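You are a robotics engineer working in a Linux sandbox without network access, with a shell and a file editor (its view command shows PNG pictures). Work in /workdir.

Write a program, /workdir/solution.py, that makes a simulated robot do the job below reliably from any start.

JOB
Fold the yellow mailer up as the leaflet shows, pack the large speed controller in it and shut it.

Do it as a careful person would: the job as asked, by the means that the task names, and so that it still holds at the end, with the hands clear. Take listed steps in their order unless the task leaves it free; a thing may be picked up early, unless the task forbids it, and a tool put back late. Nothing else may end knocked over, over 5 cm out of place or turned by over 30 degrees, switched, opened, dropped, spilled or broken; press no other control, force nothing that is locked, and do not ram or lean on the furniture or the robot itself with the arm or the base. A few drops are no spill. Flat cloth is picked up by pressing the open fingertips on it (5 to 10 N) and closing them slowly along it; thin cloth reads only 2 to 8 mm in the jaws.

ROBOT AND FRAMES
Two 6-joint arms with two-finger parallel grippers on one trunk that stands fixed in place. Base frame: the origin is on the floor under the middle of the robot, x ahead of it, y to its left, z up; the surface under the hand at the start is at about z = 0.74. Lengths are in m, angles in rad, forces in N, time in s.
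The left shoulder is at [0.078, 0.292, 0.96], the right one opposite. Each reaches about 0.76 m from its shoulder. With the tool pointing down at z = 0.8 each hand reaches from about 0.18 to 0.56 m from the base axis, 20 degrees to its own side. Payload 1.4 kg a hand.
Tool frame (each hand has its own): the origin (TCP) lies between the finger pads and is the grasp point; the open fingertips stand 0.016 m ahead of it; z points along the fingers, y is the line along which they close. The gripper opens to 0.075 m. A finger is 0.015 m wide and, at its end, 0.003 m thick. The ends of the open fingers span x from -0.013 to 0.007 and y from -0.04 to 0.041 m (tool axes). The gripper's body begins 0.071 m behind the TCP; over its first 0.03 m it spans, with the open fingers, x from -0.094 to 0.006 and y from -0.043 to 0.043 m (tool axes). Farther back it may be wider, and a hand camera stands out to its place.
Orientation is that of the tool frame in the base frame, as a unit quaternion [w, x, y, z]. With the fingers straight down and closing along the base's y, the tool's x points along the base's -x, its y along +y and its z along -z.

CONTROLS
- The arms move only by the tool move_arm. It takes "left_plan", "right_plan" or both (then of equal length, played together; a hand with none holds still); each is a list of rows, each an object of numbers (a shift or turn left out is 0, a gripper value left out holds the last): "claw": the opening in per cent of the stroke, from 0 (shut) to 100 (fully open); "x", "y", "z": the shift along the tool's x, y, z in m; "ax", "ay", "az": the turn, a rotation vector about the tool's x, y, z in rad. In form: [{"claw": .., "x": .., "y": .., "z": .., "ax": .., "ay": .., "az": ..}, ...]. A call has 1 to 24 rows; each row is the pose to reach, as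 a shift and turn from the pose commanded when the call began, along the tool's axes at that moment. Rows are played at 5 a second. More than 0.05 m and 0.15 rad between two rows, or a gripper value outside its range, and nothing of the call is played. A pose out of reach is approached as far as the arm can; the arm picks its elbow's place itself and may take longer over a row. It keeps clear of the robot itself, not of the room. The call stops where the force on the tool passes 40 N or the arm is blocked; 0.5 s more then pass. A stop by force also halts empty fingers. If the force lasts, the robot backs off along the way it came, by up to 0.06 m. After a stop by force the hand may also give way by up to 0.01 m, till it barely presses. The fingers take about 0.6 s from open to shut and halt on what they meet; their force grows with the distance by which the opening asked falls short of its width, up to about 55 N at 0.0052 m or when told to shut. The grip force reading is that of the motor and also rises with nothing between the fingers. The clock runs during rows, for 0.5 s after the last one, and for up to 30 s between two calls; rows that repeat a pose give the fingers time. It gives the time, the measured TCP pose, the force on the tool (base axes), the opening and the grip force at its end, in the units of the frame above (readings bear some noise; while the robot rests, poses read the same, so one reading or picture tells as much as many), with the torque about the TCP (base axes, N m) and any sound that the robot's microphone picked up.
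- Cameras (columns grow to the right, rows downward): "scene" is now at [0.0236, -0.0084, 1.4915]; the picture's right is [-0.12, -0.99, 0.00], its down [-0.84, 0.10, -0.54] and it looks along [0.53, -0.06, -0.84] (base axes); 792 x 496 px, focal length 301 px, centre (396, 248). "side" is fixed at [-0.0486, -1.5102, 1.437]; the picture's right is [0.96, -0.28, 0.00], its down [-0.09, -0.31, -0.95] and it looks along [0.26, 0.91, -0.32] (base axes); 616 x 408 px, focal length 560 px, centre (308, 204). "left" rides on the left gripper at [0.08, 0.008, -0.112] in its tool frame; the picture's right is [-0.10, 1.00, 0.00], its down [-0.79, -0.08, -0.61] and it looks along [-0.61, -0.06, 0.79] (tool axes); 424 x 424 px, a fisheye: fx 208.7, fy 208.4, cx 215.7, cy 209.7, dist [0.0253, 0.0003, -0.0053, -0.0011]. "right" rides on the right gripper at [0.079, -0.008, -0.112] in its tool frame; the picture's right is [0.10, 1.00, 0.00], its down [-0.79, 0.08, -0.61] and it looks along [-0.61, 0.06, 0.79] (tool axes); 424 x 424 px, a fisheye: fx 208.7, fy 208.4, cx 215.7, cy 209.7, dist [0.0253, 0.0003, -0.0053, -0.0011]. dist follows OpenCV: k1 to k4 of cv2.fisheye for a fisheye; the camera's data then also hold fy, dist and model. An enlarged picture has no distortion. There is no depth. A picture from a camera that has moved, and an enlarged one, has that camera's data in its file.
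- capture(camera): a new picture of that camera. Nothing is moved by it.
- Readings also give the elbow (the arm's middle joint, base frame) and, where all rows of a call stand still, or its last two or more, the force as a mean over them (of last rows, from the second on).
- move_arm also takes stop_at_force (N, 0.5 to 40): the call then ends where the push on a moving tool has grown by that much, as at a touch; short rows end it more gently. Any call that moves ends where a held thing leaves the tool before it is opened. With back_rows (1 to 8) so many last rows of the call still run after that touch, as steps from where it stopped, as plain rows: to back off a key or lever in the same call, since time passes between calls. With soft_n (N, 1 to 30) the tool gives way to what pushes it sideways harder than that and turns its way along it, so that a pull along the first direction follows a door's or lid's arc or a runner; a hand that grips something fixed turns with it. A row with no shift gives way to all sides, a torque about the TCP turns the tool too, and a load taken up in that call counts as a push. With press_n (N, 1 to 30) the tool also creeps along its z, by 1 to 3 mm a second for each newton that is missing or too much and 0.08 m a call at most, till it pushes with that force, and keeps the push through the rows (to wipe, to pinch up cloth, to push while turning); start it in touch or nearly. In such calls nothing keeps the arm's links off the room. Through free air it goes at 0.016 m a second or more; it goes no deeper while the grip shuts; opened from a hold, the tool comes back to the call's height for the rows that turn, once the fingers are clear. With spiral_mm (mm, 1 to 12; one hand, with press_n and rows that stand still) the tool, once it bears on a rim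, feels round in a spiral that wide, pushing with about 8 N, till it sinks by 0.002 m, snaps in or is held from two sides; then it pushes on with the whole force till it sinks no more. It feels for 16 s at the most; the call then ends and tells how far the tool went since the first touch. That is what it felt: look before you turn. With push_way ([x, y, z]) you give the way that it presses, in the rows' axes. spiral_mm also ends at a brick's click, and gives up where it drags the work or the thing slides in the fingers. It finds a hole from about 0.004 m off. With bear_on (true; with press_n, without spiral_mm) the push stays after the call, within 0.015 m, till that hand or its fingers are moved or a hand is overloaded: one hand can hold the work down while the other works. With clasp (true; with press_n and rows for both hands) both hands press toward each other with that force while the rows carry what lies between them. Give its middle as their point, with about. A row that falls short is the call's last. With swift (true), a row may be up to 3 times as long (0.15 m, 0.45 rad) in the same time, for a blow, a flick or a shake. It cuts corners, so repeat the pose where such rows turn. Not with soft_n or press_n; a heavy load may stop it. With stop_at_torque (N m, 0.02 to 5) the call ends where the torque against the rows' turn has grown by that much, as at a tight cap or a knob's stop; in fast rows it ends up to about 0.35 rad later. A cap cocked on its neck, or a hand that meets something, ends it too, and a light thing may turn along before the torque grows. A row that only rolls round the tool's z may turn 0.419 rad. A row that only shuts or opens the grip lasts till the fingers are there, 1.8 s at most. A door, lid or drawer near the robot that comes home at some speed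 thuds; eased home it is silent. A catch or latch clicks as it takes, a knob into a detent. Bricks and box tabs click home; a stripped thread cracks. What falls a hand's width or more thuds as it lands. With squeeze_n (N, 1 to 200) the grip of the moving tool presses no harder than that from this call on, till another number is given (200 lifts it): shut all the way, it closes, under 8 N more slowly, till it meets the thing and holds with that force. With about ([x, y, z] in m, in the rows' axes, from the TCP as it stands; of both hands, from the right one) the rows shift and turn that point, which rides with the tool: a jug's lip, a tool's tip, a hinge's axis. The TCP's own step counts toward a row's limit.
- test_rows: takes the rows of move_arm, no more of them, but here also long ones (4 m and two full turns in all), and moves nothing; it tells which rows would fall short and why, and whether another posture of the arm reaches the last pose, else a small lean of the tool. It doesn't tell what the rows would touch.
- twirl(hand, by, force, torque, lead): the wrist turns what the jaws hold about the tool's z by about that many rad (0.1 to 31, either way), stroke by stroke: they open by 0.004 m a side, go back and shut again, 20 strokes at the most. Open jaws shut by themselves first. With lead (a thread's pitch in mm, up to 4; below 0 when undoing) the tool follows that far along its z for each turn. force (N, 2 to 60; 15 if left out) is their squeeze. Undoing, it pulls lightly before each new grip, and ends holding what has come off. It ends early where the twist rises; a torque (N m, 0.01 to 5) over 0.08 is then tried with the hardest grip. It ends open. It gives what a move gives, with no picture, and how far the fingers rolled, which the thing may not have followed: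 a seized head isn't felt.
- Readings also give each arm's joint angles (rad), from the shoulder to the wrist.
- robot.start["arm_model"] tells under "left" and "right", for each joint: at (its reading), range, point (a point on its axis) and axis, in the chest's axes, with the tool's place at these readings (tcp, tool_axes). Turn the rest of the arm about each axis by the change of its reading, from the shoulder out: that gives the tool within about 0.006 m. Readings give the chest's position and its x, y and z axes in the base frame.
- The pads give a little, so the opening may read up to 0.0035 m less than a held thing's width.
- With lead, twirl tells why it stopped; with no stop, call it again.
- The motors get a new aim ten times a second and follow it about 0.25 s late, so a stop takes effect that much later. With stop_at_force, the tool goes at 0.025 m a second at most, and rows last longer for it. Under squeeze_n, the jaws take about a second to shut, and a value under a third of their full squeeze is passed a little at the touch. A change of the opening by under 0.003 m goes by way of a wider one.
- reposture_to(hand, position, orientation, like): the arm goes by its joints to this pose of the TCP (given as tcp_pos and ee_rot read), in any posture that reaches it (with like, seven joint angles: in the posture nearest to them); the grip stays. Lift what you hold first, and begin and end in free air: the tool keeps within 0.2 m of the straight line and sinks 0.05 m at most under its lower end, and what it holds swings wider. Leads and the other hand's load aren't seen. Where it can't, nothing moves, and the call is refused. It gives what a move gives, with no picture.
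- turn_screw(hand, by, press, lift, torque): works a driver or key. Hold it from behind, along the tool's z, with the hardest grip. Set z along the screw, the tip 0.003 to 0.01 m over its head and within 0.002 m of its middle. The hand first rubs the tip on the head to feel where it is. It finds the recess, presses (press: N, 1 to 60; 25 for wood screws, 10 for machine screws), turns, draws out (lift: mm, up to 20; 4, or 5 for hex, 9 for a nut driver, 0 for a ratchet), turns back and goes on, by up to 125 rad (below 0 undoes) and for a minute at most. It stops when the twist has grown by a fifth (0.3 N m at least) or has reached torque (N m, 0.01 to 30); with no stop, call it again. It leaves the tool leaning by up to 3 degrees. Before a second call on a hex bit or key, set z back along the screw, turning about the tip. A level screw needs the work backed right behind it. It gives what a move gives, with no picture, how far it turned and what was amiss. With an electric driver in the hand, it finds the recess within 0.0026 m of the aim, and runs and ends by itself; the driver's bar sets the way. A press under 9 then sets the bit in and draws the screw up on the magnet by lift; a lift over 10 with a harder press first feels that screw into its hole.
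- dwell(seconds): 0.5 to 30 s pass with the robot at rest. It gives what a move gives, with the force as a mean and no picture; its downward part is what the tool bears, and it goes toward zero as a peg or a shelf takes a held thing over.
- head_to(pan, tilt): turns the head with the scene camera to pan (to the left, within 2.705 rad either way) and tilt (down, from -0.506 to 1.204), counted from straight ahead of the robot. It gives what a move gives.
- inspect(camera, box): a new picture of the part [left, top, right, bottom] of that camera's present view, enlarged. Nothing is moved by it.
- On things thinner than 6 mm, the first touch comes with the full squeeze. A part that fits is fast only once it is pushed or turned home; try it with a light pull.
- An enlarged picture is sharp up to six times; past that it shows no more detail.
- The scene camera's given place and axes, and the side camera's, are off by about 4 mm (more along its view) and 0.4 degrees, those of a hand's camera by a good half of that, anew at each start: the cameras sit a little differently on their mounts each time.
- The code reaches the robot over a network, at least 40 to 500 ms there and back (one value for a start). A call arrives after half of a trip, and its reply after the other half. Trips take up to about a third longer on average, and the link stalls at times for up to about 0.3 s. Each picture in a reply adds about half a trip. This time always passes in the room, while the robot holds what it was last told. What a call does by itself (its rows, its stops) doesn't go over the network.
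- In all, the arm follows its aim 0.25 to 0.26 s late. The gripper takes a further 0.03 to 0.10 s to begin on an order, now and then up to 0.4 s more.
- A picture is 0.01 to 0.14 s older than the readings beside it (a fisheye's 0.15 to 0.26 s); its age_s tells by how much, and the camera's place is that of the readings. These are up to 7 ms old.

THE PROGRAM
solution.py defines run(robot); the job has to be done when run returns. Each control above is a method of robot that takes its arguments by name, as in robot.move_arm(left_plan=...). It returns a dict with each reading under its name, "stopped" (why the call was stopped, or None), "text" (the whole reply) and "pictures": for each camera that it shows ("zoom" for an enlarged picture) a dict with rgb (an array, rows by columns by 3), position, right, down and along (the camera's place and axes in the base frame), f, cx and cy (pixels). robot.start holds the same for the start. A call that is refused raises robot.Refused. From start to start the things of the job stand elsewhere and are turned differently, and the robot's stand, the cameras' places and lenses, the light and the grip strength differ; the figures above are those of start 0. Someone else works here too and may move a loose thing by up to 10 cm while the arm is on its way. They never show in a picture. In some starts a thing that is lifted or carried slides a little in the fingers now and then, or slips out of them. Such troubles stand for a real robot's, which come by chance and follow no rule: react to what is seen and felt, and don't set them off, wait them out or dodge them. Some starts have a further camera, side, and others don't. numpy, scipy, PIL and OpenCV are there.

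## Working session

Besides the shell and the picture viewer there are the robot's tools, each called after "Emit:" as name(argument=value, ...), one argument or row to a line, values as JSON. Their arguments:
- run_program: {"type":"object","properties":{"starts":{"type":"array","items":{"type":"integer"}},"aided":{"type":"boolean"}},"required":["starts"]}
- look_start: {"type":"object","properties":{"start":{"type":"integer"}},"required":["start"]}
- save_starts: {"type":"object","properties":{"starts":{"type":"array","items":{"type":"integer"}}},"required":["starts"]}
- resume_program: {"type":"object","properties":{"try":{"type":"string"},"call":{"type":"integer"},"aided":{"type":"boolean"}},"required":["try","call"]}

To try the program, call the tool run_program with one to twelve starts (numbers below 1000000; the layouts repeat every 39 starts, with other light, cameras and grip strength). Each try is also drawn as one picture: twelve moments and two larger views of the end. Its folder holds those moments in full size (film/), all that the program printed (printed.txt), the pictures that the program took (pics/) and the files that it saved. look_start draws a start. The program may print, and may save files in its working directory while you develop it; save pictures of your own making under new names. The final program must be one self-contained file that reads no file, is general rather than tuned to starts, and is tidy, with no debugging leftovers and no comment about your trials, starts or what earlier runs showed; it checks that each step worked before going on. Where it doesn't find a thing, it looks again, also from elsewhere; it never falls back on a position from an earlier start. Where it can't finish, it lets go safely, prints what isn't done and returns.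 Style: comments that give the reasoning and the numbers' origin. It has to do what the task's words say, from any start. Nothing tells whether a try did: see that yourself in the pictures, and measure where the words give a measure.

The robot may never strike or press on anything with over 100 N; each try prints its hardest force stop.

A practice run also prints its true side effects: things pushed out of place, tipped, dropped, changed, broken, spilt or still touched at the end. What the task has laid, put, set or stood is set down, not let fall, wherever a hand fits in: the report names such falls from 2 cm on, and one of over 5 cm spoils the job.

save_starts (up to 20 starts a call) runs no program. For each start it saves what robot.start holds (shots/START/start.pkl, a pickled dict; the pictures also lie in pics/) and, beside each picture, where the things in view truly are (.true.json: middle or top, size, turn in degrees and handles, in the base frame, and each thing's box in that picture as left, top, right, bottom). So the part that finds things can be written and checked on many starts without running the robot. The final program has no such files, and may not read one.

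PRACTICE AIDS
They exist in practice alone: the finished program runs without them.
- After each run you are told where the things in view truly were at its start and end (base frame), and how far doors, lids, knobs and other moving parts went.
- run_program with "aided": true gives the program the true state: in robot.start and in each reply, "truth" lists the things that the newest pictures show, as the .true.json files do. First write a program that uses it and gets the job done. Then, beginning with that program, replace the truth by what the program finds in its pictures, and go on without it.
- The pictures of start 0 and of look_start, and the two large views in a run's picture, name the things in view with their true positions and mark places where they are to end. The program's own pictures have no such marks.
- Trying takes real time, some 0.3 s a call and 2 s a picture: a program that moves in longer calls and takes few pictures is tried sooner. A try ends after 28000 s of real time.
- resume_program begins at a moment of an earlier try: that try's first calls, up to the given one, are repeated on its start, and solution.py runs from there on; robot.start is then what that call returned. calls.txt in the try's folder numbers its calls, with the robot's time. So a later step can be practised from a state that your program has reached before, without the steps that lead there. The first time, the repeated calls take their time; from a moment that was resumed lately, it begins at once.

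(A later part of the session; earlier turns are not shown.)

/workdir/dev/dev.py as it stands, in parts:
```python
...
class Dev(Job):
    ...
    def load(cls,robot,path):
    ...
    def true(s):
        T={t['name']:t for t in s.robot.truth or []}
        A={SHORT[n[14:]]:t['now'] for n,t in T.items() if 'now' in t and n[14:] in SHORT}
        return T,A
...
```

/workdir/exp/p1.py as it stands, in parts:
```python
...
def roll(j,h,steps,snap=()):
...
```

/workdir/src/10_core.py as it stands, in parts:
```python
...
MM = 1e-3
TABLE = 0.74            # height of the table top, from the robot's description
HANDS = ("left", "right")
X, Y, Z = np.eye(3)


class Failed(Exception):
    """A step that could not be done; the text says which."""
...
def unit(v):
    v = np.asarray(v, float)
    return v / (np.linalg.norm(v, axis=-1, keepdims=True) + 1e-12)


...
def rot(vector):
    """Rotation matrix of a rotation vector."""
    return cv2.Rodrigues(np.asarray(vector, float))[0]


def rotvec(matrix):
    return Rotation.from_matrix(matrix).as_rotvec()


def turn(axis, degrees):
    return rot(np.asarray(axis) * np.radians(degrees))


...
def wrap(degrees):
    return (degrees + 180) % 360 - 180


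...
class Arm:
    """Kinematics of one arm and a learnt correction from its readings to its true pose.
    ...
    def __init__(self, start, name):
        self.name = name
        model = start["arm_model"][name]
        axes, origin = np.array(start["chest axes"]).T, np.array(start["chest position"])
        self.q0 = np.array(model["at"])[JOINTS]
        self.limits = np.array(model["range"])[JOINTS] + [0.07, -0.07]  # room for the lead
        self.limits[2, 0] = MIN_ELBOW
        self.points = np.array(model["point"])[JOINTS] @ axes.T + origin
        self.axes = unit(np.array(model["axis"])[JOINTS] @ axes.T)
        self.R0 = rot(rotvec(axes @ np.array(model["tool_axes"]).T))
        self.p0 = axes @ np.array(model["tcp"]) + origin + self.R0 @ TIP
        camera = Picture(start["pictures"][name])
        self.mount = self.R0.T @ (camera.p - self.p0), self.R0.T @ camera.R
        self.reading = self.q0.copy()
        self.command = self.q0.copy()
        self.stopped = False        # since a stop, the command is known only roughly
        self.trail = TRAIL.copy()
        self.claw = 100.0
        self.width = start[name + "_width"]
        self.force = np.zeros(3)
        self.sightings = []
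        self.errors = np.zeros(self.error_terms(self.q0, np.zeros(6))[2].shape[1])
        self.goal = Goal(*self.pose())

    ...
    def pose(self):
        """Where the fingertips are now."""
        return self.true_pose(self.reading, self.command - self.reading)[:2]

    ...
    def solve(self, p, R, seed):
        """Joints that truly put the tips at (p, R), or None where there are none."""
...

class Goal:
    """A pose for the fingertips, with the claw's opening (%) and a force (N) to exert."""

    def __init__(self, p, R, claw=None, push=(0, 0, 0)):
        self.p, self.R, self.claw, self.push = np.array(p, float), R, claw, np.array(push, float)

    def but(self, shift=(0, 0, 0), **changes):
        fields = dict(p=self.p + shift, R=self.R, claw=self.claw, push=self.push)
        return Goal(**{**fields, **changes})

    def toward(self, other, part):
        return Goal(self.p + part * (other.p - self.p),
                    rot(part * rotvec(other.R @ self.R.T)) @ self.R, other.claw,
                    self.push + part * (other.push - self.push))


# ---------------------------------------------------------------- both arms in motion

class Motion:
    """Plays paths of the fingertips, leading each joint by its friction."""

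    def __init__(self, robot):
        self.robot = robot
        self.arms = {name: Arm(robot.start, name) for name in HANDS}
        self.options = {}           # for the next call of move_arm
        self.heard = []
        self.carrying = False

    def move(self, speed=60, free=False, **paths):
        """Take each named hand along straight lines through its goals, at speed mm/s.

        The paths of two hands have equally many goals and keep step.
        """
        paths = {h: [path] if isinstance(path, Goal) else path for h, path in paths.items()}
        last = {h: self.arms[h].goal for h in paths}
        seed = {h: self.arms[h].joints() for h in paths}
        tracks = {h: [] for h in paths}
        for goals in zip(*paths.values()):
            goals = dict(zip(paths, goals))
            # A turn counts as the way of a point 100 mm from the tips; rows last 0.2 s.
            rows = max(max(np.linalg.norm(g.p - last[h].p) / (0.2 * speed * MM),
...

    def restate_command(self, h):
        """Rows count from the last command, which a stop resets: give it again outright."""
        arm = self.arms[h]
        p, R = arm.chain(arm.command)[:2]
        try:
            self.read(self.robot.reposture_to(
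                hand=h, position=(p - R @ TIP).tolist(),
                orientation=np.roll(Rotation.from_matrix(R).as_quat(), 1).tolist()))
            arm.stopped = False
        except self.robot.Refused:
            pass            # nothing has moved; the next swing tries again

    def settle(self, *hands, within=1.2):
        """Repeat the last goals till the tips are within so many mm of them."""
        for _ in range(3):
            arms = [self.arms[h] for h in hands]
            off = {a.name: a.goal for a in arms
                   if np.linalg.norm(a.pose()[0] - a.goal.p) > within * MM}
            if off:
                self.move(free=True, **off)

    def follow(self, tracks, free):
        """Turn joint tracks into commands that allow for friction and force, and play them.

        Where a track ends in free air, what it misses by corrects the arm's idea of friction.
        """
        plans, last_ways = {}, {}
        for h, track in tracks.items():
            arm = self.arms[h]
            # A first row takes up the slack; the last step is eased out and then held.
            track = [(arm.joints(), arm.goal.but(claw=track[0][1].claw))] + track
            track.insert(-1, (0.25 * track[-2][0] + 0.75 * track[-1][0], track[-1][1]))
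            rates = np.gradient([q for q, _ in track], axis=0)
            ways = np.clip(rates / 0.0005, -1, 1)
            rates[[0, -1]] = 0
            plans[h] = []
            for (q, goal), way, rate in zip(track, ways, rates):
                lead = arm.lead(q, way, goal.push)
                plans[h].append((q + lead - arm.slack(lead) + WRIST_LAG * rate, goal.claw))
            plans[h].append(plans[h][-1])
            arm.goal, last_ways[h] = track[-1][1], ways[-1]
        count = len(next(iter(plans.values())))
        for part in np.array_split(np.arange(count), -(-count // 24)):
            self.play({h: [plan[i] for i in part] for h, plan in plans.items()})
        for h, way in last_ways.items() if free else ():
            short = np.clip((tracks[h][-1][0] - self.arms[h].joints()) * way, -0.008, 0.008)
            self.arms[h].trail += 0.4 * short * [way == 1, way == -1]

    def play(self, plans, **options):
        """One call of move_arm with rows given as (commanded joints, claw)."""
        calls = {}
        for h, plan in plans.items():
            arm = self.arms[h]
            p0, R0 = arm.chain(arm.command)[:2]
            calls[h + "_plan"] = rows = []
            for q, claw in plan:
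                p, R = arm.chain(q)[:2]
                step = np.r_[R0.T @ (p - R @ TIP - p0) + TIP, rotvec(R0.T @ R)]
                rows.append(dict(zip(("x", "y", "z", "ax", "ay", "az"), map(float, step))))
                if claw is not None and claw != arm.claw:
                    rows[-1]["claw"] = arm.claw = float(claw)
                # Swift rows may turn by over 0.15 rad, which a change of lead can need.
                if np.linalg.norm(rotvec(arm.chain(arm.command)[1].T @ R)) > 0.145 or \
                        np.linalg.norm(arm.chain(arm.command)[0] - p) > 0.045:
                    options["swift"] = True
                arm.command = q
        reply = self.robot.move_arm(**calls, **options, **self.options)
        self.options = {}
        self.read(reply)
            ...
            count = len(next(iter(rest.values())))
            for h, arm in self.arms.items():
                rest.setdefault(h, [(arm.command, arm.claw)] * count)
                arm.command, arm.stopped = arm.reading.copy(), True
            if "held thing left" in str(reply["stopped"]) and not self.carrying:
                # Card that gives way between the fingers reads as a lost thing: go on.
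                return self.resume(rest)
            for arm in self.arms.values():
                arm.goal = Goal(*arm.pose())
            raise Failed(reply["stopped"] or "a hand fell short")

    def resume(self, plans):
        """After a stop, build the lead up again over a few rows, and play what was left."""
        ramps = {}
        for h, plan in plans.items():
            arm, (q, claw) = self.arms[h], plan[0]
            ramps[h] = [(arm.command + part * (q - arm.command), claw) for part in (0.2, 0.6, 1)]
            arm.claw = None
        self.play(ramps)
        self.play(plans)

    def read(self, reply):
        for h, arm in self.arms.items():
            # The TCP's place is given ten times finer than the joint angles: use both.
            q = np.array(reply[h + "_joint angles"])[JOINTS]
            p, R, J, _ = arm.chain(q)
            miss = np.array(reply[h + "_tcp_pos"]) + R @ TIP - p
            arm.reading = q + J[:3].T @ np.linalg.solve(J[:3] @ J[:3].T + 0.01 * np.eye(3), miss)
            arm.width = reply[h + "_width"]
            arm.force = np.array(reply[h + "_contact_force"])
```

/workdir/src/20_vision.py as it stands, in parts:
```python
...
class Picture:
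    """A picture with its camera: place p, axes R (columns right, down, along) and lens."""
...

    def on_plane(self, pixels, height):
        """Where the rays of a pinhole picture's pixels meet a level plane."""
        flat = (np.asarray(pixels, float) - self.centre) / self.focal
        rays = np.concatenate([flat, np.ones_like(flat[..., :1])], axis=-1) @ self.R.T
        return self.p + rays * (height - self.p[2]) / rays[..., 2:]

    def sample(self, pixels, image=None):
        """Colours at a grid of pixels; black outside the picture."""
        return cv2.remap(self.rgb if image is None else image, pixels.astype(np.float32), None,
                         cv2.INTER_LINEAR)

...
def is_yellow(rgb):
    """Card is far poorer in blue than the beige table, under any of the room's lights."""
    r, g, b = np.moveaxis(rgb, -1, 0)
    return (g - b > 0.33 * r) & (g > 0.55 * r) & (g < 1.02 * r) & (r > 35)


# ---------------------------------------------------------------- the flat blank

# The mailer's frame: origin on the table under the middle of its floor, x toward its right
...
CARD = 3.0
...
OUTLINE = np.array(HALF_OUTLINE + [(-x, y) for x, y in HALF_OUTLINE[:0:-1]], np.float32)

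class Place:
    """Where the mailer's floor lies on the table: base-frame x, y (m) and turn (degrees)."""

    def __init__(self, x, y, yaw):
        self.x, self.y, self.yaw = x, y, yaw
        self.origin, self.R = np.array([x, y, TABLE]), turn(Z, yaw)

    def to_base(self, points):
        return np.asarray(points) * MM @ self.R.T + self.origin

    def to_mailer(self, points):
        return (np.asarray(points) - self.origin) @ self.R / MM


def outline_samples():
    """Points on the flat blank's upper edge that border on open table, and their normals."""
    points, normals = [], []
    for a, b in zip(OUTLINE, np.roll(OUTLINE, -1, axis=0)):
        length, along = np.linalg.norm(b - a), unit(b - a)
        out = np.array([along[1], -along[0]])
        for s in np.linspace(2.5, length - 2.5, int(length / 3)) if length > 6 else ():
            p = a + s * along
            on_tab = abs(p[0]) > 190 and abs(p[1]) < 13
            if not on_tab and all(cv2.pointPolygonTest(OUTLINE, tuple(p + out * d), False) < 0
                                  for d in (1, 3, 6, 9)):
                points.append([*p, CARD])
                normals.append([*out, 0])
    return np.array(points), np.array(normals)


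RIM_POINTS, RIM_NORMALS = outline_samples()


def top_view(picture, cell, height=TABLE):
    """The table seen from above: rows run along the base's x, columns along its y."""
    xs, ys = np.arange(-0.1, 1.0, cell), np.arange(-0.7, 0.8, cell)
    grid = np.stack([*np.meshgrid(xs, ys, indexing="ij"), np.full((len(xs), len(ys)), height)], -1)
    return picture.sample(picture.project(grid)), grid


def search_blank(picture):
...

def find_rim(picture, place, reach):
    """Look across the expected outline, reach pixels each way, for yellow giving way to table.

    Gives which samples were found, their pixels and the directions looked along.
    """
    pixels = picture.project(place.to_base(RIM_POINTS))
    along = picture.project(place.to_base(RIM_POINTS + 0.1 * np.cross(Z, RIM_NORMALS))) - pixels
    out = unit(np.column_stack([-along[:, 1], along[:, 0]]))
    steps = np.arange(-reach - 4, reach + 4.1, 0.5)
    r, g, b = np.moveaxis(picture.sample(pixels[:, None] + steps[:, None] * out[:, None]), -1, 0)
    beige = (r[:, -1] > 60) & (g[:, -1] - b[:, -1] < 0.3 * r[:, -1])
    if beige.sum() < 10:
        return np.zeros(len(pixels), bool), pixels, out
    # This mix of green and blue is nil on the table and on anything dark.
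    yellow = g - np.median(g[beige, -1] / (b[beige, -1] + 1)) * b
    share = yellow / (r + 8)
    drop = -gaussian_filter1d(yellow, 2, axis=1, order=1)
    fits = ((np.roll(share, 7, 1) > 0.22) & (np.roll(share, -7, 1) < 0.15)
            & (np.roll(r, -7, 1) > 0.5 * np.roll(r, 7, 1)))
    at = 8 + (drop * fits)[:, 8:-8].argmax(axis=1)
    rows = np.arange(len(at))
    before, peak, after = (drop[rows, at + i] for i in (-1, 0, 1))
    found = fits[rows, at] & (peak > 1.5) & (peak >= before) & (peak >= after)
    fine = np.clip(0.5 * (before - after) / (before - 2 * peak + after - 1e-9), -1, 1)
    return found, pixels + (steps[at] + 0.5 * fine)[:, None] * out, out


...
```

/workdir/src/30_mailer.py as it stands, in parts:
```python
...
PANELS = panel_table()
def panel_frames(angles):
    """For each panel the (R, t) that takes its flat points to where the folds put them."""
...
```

```bash
cd /workdir && mkdir -p old && cp -r src dev exp tools old/ && python3 - <<'PYEOF'
s=open('src/10_core.py').read()
s=s.replace('''HANDS = ("left", "right")
''','''HANDS = ("left", "right")
OTHER = {"left": "right", "right": "left"}
SIDE = {"left": -1, "right": 1}
STROKE = 75.0           # mm between the fully open fingers
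''')
s=s.replace("self.claw = 100.0","self.gap = STROKE").replace("self.width = start[name + \"_width\"]","self.width = start[name + \"_width\"] / MM")
s=s.replace("self.goal = Goal(*self.pose())","self.goal = Goal(name, *self.pose(), self.gap)")
a=s.index("class Goal:");b=s.index("    def restate_command")
s=s[:a]+'''class Goal:
    """A pose for a hand's fingertips, the gap (mm) between them and a force (N) to exert."""

    def __init__(self, hand, p, R, gap=0, push=(0, 0, 0)):
        self.hand, self.R, self.gap = hand, R, gap
        self.p, self.push = np.array(p, float), np.array(push, float)

    def but(self, shift=(0, 0, 0), **changes):
        """The same goal, shifted by so many mm and with these fields changed."""
        return Goal(**{**vars(self), "p": self.p + np.asarray(shift) * MM, **changes})

    def toward(self, other, part):
        return other.but(p=self.p + part * (other.p - self.p),
                         R=rot(part * rotvec(other.R @ self.R.T)) @ self.R,
                         push=self.push + part * (other.push - self.push))


# ---------------------------------------------------------------- both arms in motion

class Motion:
    """Plays paths of the fingertips, leading each joint by its friction."""

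    def __init__(self, robot):
        self.robot = robot
        self.arms = {name: Arm(robot.start, name) for name in HANDS}
        self.options = {}           # for the next call of move_arm
        self.heard = []
        self.carrying = False

    def reach(self, goal, seed=None):
        arm = self.arms[goal.hand]
        return arm.solve(goal.p, goal.R, arm.joints() if seed is None else seed)

    def must_reach(self, goal, seed=None):
        joints = self.reach(goal, seed)
        if joints is None:
            raise Failed(f"the {goal.hand} hand cannot reach {goal.p.round(3).tolist()}")
        return joints

    def move(self, speed, *paths, free=False):
        """Take a hand along straight lines through a list of goals, at speed mm/s.

        The paths of two hands have equally many goals and keep step.
        """
        paths = [[path] if isinstance(path, Goal) else path for path in paths]
        arms = [self.arms[path[0].hand] for path in paths]
        tracks = [[(arm.joints(), arm.goal)] for arm in arms]
        for goals in zip(*paths):
            legs = [(track[-1][1], goal) for track, goal in zip(tracks, goals)]
            # A turn counts as the way of a point 100 mm from the tips; rows last 0.2 s.
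            rows = max(max(np.linalg.norm(b.p - a.p) / (0.2 * speed * MM),
                           np.linalg.norm(rotvec(b.R @ a.R.T)) / min(0.002 * speed, 0.12))
                       for a, b in legs)
            rows = max(1, int(np.ceil(rows - 0.1)))
            for track, (a, b) in zip(tracks, legs):
                for row in range(1, rows + 1):
                    between = a.toward(b, row / rows)
                    track.append((self.must_reach(between, track[-1][0]), between))
        self.follow({arm.name: track[1:] for arm, track in zip(arms, tracks)}, free)

    def swing(self, *goals):
        """Take hands through free air to their goals, joint by joint."""
        ways = [(goal, self.arms[goal.hand].joints(), self.must_reach(goal)) for goal in goals]
        rows = 3 + int(max(np.linalg.norm(end - now) for _, now, end in ways) / 0.16)
        parts = (1 - np.cos(np.pi * np.arange(1, rows + 1) / rows)) / 2
        self.follow({goal.hand: [(now + part * (end - now), goal) for part in parts]
                     for goal, now, end in ways}, free=True)
        for goal in goals:
            if self.arms[goal.hand].stopped:
                self.restate_command(goal.hand)

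    def grip(self, h, gap, **options):
        """Work the fingers alone."""
        arm = self.arms[h]
        arm.goal = arm.goal.but(gap=gap)
        self.play({h: [(arm.command, gap)]}, **options)

    def wait(self, seconds):
        self.read(self.robot.dwell(seconds=seconds))

'''+s[b:]
s=s.replace('''            off = {a.name: a.goal for a in arms
                   if np.linalg.norm(a.pose()[0] - a.goal.p) > within * MM}
            if off:
                self.move(free=True, **off)''','''            off = [a.goal for a in arms if np.linalg.norm(a.pose()[0] - a.goal.p) > within * MM]
            if off:
                self.move(60, *off, free=True)''')
s=s.replace("arm.goal.but(claw=track[0][1].claw)","arm.goal.but(gap=track[0][1].gap)").replace("goal.claw))","goal.gap))")
s=s.replace('''                if claw is not None and claw != arm.claw:
                    rows[-1]["claw"] = arm.claw = float(claw)''','''                if gap != arm.gap:
                    rows[-1]["claw"], arm.gap = float(100 * gap / STROKE), gap''')
s=s.replace("(commanded joints, claw)","(commanded joints, gap)").replace("for q, claw in plan","for q, gap in plan").replace("arm.claw","arm.gap").replace("(q, claw)","(q, gap)").replace("command), claw)","command), gap)")
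s=s.replace("arm.goal = Goal(*arm.pose())","arm.goal = Goal(arm.name, *arm.pose(), arm.gap)")
s=s.replace('arm.width = reply[h + "_width"]','arm.width = reply[h + "_width"] / MM')
open('src/10_core.py','w').write(s)

s=open('src/20_vision.py').read()
a=s.index("def top_view(");b=s.index("def find_rim(")
s=s[:a]+s[b:]
a=s.index("class Place:");b=s.index("def outline_samples")
s=s[:a]+s[b:]
a=s.index("    def on_plane(");b=s.index("    def sample(")
s=s[:a]+s[b:]
s=s.replace('''    def sample(self, pixels, image=None):''','''    def sample(self, pixels):''').replace('''        return cv2.remap(self.rgb if image is None else image, pixels.astype(np.float32), None,
                         cv2.INTER_LINEAR)''','''        return cv2.remap(self.rgb, pixels.astype(np.float32), None, cv2.INTER_LINEAR)''')
s=s.replace('''# ---------------------------------------------------------------- the flat blank
''','''class Place:
    """Where a thing lies on the table: base-frame x, y (m) and turn (degrees).

    Points in the thing's own frame are in mm, with z up from the table.
    """

    def __init__(self, x, y, yaw=0):
        self.x, self.y, self.yaw = x, y, wrap(yaw)
        self.origin, self.R = np.array([x, y, TABLE]), turn(Z, yaw)

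    def to_base(self, points):
        return np.asarray(points) * MM @ self.R.T + self.origin

    def to_own(self, points):
        return (np.asarray(points) - self.origin) @ self.R / MM

    def near(self, other, mm, degrees):
        return (np.linalg.norm(self.origin - other.origin) < mm * MM
                and abs(wrap(self.yaw - other.yaw)) <= degrees)


MIDDLE = Place(0.4, 0)      # of the part of the table that the hands reach


def top_view(picture, around, reach, cell):
    """The table from above, reach mm each way; rows run along the base's x, columns its y."""
    steps = np.arange(-(reach // cell), reach // cell + 1) * cell * MM
    grid = around.origin + steps[:, None, None] * X + steps[:, None] * Y
    return picture.sample(picture.project(grid)), grid


def silhouette(eye, parts, around, reach, cell):
    """What convex parts (base-frame corners) hide of the table from eye, as in top_view."""
    half = int(reach // cell)
    mask = np.zeros((2 * half + 1,) * 2, np.uint8)
    for corners in parts:
        cast = eye + (corners - eye) * (TABLE - eye[2]) / (corners - eye)[:, 2:]
        cells = (cast - around.origin)[:, 1::-1] / (cell * MM) + half
        cv2.fillConvexPoly(mask, cv2.convexHull(np.int32(cells * 16)), 1, shift=4)
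    return mask


def grow(mask, cells):
    return cv2.dilate(np.uint8(mask), cv2.getStructuringElement(cv2.MORPH_ELLIPSE,
                                                                (2 * int(cells) + 1,) * 2))


def match_silhouette(picture, coloured, parts, around, yaws, reach, cell):
    """Slide and turn a thing over the table till it best covers the pixels of its colour.

    Gives the share of its silhouette that matches, and its place.
    """
    size = 1.6 * np.abs(np.vstack(parts)).max() + 6 * cell
    view, grid = top_view(picture, around, reach + size, cell)
    wanted, half = np.float32(coloured(view)), int(size // cell)
    matches = []
    for yaw in yaws:
        turned = [Place(around.x, around.y, yaw).to_base(corners) for corners in parts]
        shape = silhouette(picture.p, turned, around, size, cell)
        # The colour counts for a match inside the silhouette, and against it just outside.
        pattern = 2 * np.float32(shape) - grow(shape, 4)
        _, score, _, (col, row) = cv2.minMaxLoc(cv2.matchTemplate(wanted, pattern, cv2.TM_CCORR))
        matches.append((score / shape.sum(), Place(*grid[row + half, col + half, :2], yaw)))
    return max(matches, key=lambda match: match[0])


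# ---------------------------------------------------------------- the flat blank
''')
open('src/20_vision.py','w').write(s)
PYEOF
cat >> src/30_mailer.py <<'EOF'


def panel_corners(folds):
    """The corners of each panel in the mailer's frame."""
    return [np.array([(x, y, CARD / 2) for x, y in PANELS[name][3]]) @ R.T + t
            for name, (R, t) in panel_frames(folds).items()]


def panel_map():
    """Which panel lies at each mm of the flat blank (offset by 300), or -1."""
    labels = np.full((601, 601), -1, np.int16)
    for index, (*_, shape) in enumerate(PANELS.values()):
        cv2.fillPoly(labels, [np.int32((np.array(shape)[:, ::-1] + 300) * 16)], index, shift=4)
    return labels


def edge_samples():
    """Flat points every 4 mm round all panels: their panel, place, normal, and if cut."""
    samples = []
    for index, (*_, shape) in enumerate(PANELS.values()):
        corners = np.array([(x, y, CARD / 2) for x, y in shape])
        for a, b in zip(corners, np.roll(corners, -1, axis=0)):
            count, out = round(np.linalg.norm(b - a) / 4), np.cross(unit(b - a), Z)
            for p in a + np.outer(np.arange(count) + 0.5, b - a) / count:
                cut = cv2.pointPolygonTest(OUTLINE, tuple((p + 1.5 * out)[:2]), False) < 0
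                samples.append((index, p, out, cut))
    return [np.array(column) for column in zip(*samples)]


PANEL_MAP = panel_map()
EDGE_PANEL, EDGE_POINTS, EDGE_NORMALS, EDGE_CUT = edge_samples()


class MailerView:
    """The mailer at a supposed place and with supposed folds, held against a picture."""

    def __init__(self, picture, place, folds):
        self.picture, self.place, self.folds = picture, place, folds
        self.eye = place.to_own(picture.p)
        self.R, self.t = (np.array(part) for part in zip(*panel_frames(folds).values()))
        R = self.R[EDGE_PANEL]
        middle = np.einsum("nij,nj->ni", R, EDGE_POINTS) + self.t[EDGE_PANEL]
        self.out = np.einsum("nij,nj->ni", R, EDGE_NORMALS)
        self.along = np.cross(R[:, :, 2], self.out)
        self.sight = unit(self.eye - middle)
        self.facing = np.sum(R[:, :, 2] * self.sight, axis=1)
        self.points = middle + R[:, :, 2] * CARD / 2 * np.tanh(20 * self.facing)[:, None]
        self.pixels = self.project(self.points)
        self.scale = picture.focal[0] / np.linalg.norm(self.eye)    # pixels per mm

    def project(self, points):
        return self.picture.project(self.place.to_base(points))

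    def card_before(self, points):
        """How far in front of each point its ray first meets card (-inf where it meets none)."""
        flat = np.einsum("pji,npj->npi", self.R, points[:, None] - self.t)
        rays = np.einsum("pji,nj->npi", self.R, self.sight)
        ahead = (CARD / 2 - flat[..., 2]) / rays[..., 2]
        met = np.int32(np.clip(flat + rays * ahead[..., None] + 300.5, 0, 600))
        on_panel = PANEL_MAP[met[..., 0], met[..., 1]] == np.arange(len(PANELS))
        return np.where(on_panel, ahead, -np.inf).max(axis=1)

    def edges(self, reach):
        """Look across each edge that should show, reach mm each way, for where yellow ends.

        An edge shows against the background, or against other card if its dark cut side faces
        the camera.  Gives those samples, their weights, how clearly each was found (0 to 1),
        the pixels found and the directions looked along.
        """
        across = unit(np.cross(self.along, self.sight)) * np.sign(self.facing)[:, None]
        free = np.isinf(self.card_before(self.points + 4 * across))
        dark = EDGE_CUT & (np.sum(self.out * self.sight, axis=1) > 0.35)
        seen = np.flatnonzero((free | dark) & (np.abs(self.facing) > 0.08)
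                              & (self.card_before(self.points - 1.5 * across) < 1))
        weights = np.linalg.norm(np.cross(self.along, self.sight)[seen], axis=1)
        pixels = self.pixels[seen]
        out = unit(self.project((self.points + across)[seen]) - pixels)
        steps = np.arange(-reach - 3, reach + 3.1, 0.25)
        grid = pixels[:, None] + self.scale * steps[:, None] * out[:, None]
        aside = self.scale * (out[:, ::-1] * [1, -1])[:, None]
        rgb = np.mean([self.picture.sample(grid + mm * aside) for mm in (-2, 0, 2)], axis=0)
        # Green less 1.25 times blue is about nil on the table and on anything dark.
        yellow = gaussian_filter1d(np.maximum(rgb[..., 1] - 1.25 * rgb[..., 2], 0), 2, axis=1)
        inside, outside = np.roll(yellow, 6, 1), np.roll(yellow, -6, 1)
        drop = np.roll(yellow, 1, 1) - np.roll(yellow, -1, 1)
        steepest = (drop >= np.roll(drop, 1, 1)) & (drop > np.roll(drop, -1, 1))
        clear = np.clip(2.5 * (inside - outside) / (inside + 8) - 0.4, 0, 1)
        clear *= steepest * np.roll(is_yellow(rgb), 7, 1) * (np.abs(steps) <= reach)
        best = (clear * (1 - 0.5 * np.abs(steps) / reach)).argmax(axis=1)
        rows = np.arange(len(seen))
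        return seen, weights, clear[rows, best], grid[rows, best], out

    def score(self, reach):
        """Edges that are found count for this view, and missing ones against it."""
        _, weights, clear, _, _ = self.edges(reach)
        return weights @ (clear - 0.4)

    def share_found(self):
        _, weights, clear, _, _ = self.edges(1.5)
        return np.average(clear > 0.3, weights=weights)

    def refined(self, doubts, reaches):
        """The view that fits the edges best, with each fold free by about doubts[name] degrees."""
        def view(x):
            changed = {name: self.folds[name] + by for name, by in zip(doubts, x[3:])}
            place = Place(*(self.place.origin[:2] + x[:2] * MM), self.place.yaw + x[2])
            return MailerView(self.picture, place, {**self.folds, **changed})
        x = np.zeros(3 + len(doubts))
        prior = np.diag(3.0 / np.r_[30, 30, 10, list(doubts.values())]) ** 2
        for reach in reaches:
            now = view(x)
            seen, weights, clear, pixels, out = now.edges(reach)
            miss = np.sum((pixels - now.pixels[seen]) * out, axis=1) / now.scale
            J = np.array([np.sum((view(x + step).pixels - now.pixels)[seen] * out, axis=1)
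                          for step in 0.1 * np.eye(len(x))]).T * 10 / now.scale
            step = np.zeros(len(x))
            for spread in reach * np.array([1, 0.5, 0.3, 0.2, 0.2]):    # drops stray edges
                W = weights * clear / (1 + ((miss - J @ step) / spread) ** 2) ** 2
                step = np.linalg.solve(J.T * W @ J + prior, J.T * W @ miss - prior @ x)
            x += step
        return view(x)

    def best_of(self, choices):
        """The best view among these choices of changed folds."""
        views = [MailerView(self.picture, self.place, {**self.folds, **c}) for c in choices]
        return max([self] + views, key=lambda view: view.score(2.5) + 3 * (view is self))


def fit_mailer(picture, place, folds, doubts, choices):
    """Find the mailer near where it was, folded about as expected or as one of the choices."""
    _, found = match_silhouette(picture, is_yellow, panel_corners(folds), place,
                                place.yaw + np.arange(-24, 25, 3), 80, 3)
    views = [MailerView(picture, start, folds).refined(doubts, (12, 8, 5, 3))
             for start in (place, found)]
    view = max(views, key=lambda view: view.score(1.5))
    for group in choices:
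        view = view.best_of(group)
    return view.refined(doubts, (5, 3, 2))
EOF
cat > src/35_table.py <<'EOF'


# ---------------------------------------------------------------- the controller and the table

# Corners of the controller's black base, red heat sink and fan (half length, half width, top).
CONTROLLER = np.array([(sx * x, sy * y, z) for sx in (-1, 1) for sy in (-1, 1) for x, y, z in
                       ((29, 23, 0), (29, 23, 19), (25, 21, 29), (16, 16, 37))], float)


def is_red(rgb):
    return rgb[..., 0] > 1.8 * rgb[..., 1] + 12


def is_black_or_red(rgb):
    """Both are far poorer in green than the table, the mat and the card."""
    return rgb[..., 1] < 0.45 * np.percentile(rgb[..., 1], 75)


def spot_controller(picture):
    """The middle of the patch most like the controller: small, dark, and partly red."""
    view, grid = top_view(picture, MIDDLE, 450, 3)
    dark, red = np.float32(is_black_or_red(view)), np.float32(is_red(view))
    core, wide = cv2.blur(dark, (15, 15)), cv2.blur(dark, (41, 41))
    score = core - wide + np.interp(cv2.blur(red, (15, 15)), (0, 0.1, 0.5, 0.7), (-1, 0, 0, -1))
    behind = grid[np.unravel_index(score.argmax(), score.shape)]
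    # Its middle is 19 mm above the table, so nearer to the camera than the patch it hides.
    return Place(*(behind + (picture.p - behind) * 19 * MM / (picture.p[2] - TABLE))[:2])


def fit_controller(picture, around, reach):
    """The controller's place within reach mm of around, or None if it isn't there."""
    share, place = match_silhouette(picture, is_black_or_red, [CONTROLLER], around,
                                    range(0, 180, 3), reach, 1)
    hidden = silhouette(picture.p, [place.to_base(CONTROLLER)], place, 80, 1) > 0
    red = is_red(top_view(picture, place, 80, 1)[0])[hidden].mean()
    return place if share > 0.75 and 0.03 < red < 0.6 else None


class Table:
    """Where there is room on the table, from one picture with the hands out of the way."""

    REACH, CELL = 480, 4

    def __init__(self, picture, blank, controller):
        view, self.grid = top_view(picture, MIDDLE, self.REACH, self.CELL)
        xs, self.ys = self.grid[:, 0, 0], self.grid[0, :, 1]
        parts = [blank.to_base(corners) for corners in panel_corners({})]
        ours = grow(self.mask(parts + [controller.to_base(CONTROLLER)], picture.p), 3) > 0
        beige = np.median(view[(grow(ours, 5) > 0) & ~ours], axis=0)
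        r, g, b = np.moveaxis(view / beige, -1, 0)
        mat = cv2.medianBlur(np.uint8((g > 1.3 * r) & (g > 0.3)), 5) > 0
        # The bare table is smooth; print, edges and other things show sharp contrast.
        sharp = cv2.morphologyEx(g, cv2.MORPH_GRADIENT, np.ones((3, 3))) > 0.3 * g
        odd = (g < 0.3) | (np.abs(b - g) > 0.25 * g) | (r > 1.25 * g)
        self.taken = np.where(mat, False, sharp | odd) & ~ours
        before_robot = np.abs(self.ys - 0.08) < 0.18
        # The table's near edge, the mat's left edge, and along y the nearest thing behind.
        self.near = xs[(xs < 0.36) & (self.taken[:, before_robot].mean(axis=1) > 0.3)].max(
            initial=0.15)
        self.right = self.ys[(mat.sum(axis=0) > 15) & (self.ys < 0)].max(initial=-0.45)
        behind = self.taken & (xs > 0.5)[:, None]
        self.far = np.where(behind.any(axis=0), xs[behind.argmax(axis=0)], xs[-1])

    def mask(self, parts, eye=MIDDLE.origin + 100 * Z):
        return silhouette(eye, parts, MIDDLE, self.REACH, self.CELL)

    def room_behind(self, points):
        """How far (m) these points could go away from the robot."""
        return np.min(np.interp(points[:, 1], self.ys, self.far) - points[:, 0])

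    def route(self, start, end):
        """Places that lead the flat blank from start to end, clear of the mat and the leaflet."""
        angle, way = wrap(end.yaw - start.yaw), end.origin - start.origin
        count = 1 + int(max(abs(angle) / 10, np.linalg.norm(way) / 0.03))
        places = [start]
        for part in np.arange(1, count) / count:
            x, y, _ = start.origin + part * way
            yaw = start.yaw + part * angle
            y += max(0, self.right + 0.015 - Place(x, y, yaw).to_base(RIM_POINTS)[:, 1].min())
            x += np.clip(self.room_behind(Place(x, y, yaw).to_base(RIM_POINTS)) - 0.025, -0.05, 0)
            places.append(Place(x, y, yaw))
        return places + [end]
EOF
cat > tools/t_table.py <<'EOF'
import sys,glob,pickle,json,time
exec(''.join(open(f).read() for f in sorted(glob.glob('/workdir/src/[123]*.py'))))
o=[]
for s in range(39):
    st=pickle.load(open(f'/workdir/shots/{s}/start.pkl','rb'));pic=Picture(st['pictures']['scene'])
    d=json.load(open(f'shots/{s}/pics/000_scene.true.json'));d=d if isinstance(d,list) else d['things'];T={t['name']:t for t in d}
    m,c=T['yellow mailer'],T['large speed controller'];t=time.time()
    sh,pl=match_silhouette(pic,is_yellow,panel_corners({}),MIDDLE,range(-180,180,3),450,5)
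    a=spot_controller(pic);b=fit_controller(pic,a,25);tb=Table(pic,pl,b or a)
    o.append('%d b%.2f %.0f %.0f c%.0f %s n%.2f r%.2f'%(s,sh,np.linalg.norm(pl.origin[:2]-m['centre'][:2])*1000,wrap(pl.yaw-m['yaw']),np.linalg.norm(a.origin[:2]-c['centre'][:2])*1000,'%s %.0f'%(np.round((b.origin[:2]-c['centre'][:2])*1000).astype(int),wrap(2*(b.yaw-c['yaw']))/2) if b else None,tb.near,tb.right))
print('; '.join(o),time.time()-t)
EOF
python3 tools/t_table.py
```

```text
0 b0.92 11 -1 c8 [5 4] -4 n0.20 r-0.28; 1 b0.96 4 1 c3 [-1 -1] -1 n0.20 r-0.23; 2 b0.77 3 1 c15 [-1  4] 1 n0.15 r-0.18; 3 b0.74 14 0 c22 [ 4 11] -1 n0.20 r-0.27; 4 b0.84 2 -1 c25 [-5 -3] 1 n0.20 r-0.33; 5 b0.92 5 -1 c21 [-7 -3] -5 n0.20 r-0.23; 6 b0.90 5 0 c4 [-4  4] -5 n0.15 r-0.28; 7 b0.92 11 -1 c16 [-4 -7] -1 n0.20 r-0.14; 8 b0.96 2 0 c5 [-1 -4] 1 n0.19 r-0.29; 9 b0.94 3 1 c1 [-1  4] 0 n0.25 r-0.18; 10 b0.91 1 1 c13 [32 28] -24 n0.19 r-0.18; 11 b0.96 1 0 c12 [ 3 -3] 3 n0.19 r-0.34; 12 b0.80 9 0 c16 [ 0 -6] -3 n0.20 r-0.14; 13 b0.75 4 1 c9 [-1 -3] 1 n0.19 r-0.34; 14 b0.66 1 0 c14 [-1 -1] -1 n0.25 r-0.28; 15 b0.96 4 1 c10 [ 4 -1] -2 n0.20 r-0.24; 16 b0.88 3 1 c18 [ 1 -1] 0 n0.30 r-0.23; 17 b0.87 11 1 c10 None n0.19 r-0.28; 18 b0.85 6 1 c2 None n0.20 r-0.13; 19 b0.88 6 1 c13 [-4  1] 2 n0.20 r-0.33; 20 b0.94 6 1 c14 [ 6 -8] 3 n0.21 r-0.14; 21 b0.92 11 0 c21 [-7 -5] -3 n0.25 r-0.29; 22 b0.96 9 -1 c12 [-7  2] -2 n0.25 r-0.18; 23 b0.96 7 0 c7 [3 3] -1 n0.20 r-0.13; 24 b0.88 6 0 c28 [-4  0] 2 n0.15 r-0.23; 25 b0.94 11 1 c13 [-6 -4] -4 n0.25 r-0.19; 26 b0.84 3 1 c15 [-2  6] -2 n0.18 r-0.33; 27 b0.87 12 -1 c15 [0 5] 0 n0.25 r-0.12; 28 b0.86 2 1 c13 [ 3 -3] 1 n0.20 r-0.24; 29 b0.69 12 0 c12 [15 -1] -2 n0.22 r-0.28; 30 b0.93 7 2 c12 [6 0] 3 n0.20 r-0.28; 31 b0.77 3 -2 c4 [1 1] 1 n0.30 r-0.18; 32 b0.95 6 0 c12 [ 5 -3] -1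 n0.26 r-0.28; 33 b0.96 5 1 c21 [-1  4] 0 n0.20 r-0.23; 34 b0.86 16 3 c30 [-13   1] 0 n0.29 r-0.28; 35 b0.92 8 0 c12 [ 3 -9] -2 n0.20 r-0.24; 36 b0.90 5 0 c12 [3 2] 0 n0.19 r-0.23; 37 b0.94 5 -1 c256 None n0.20 r-0.13; 38 b0.96 1 1 c9 [ 3 -1] 1 n0.19 r-0.28 0.2741832733154297
```

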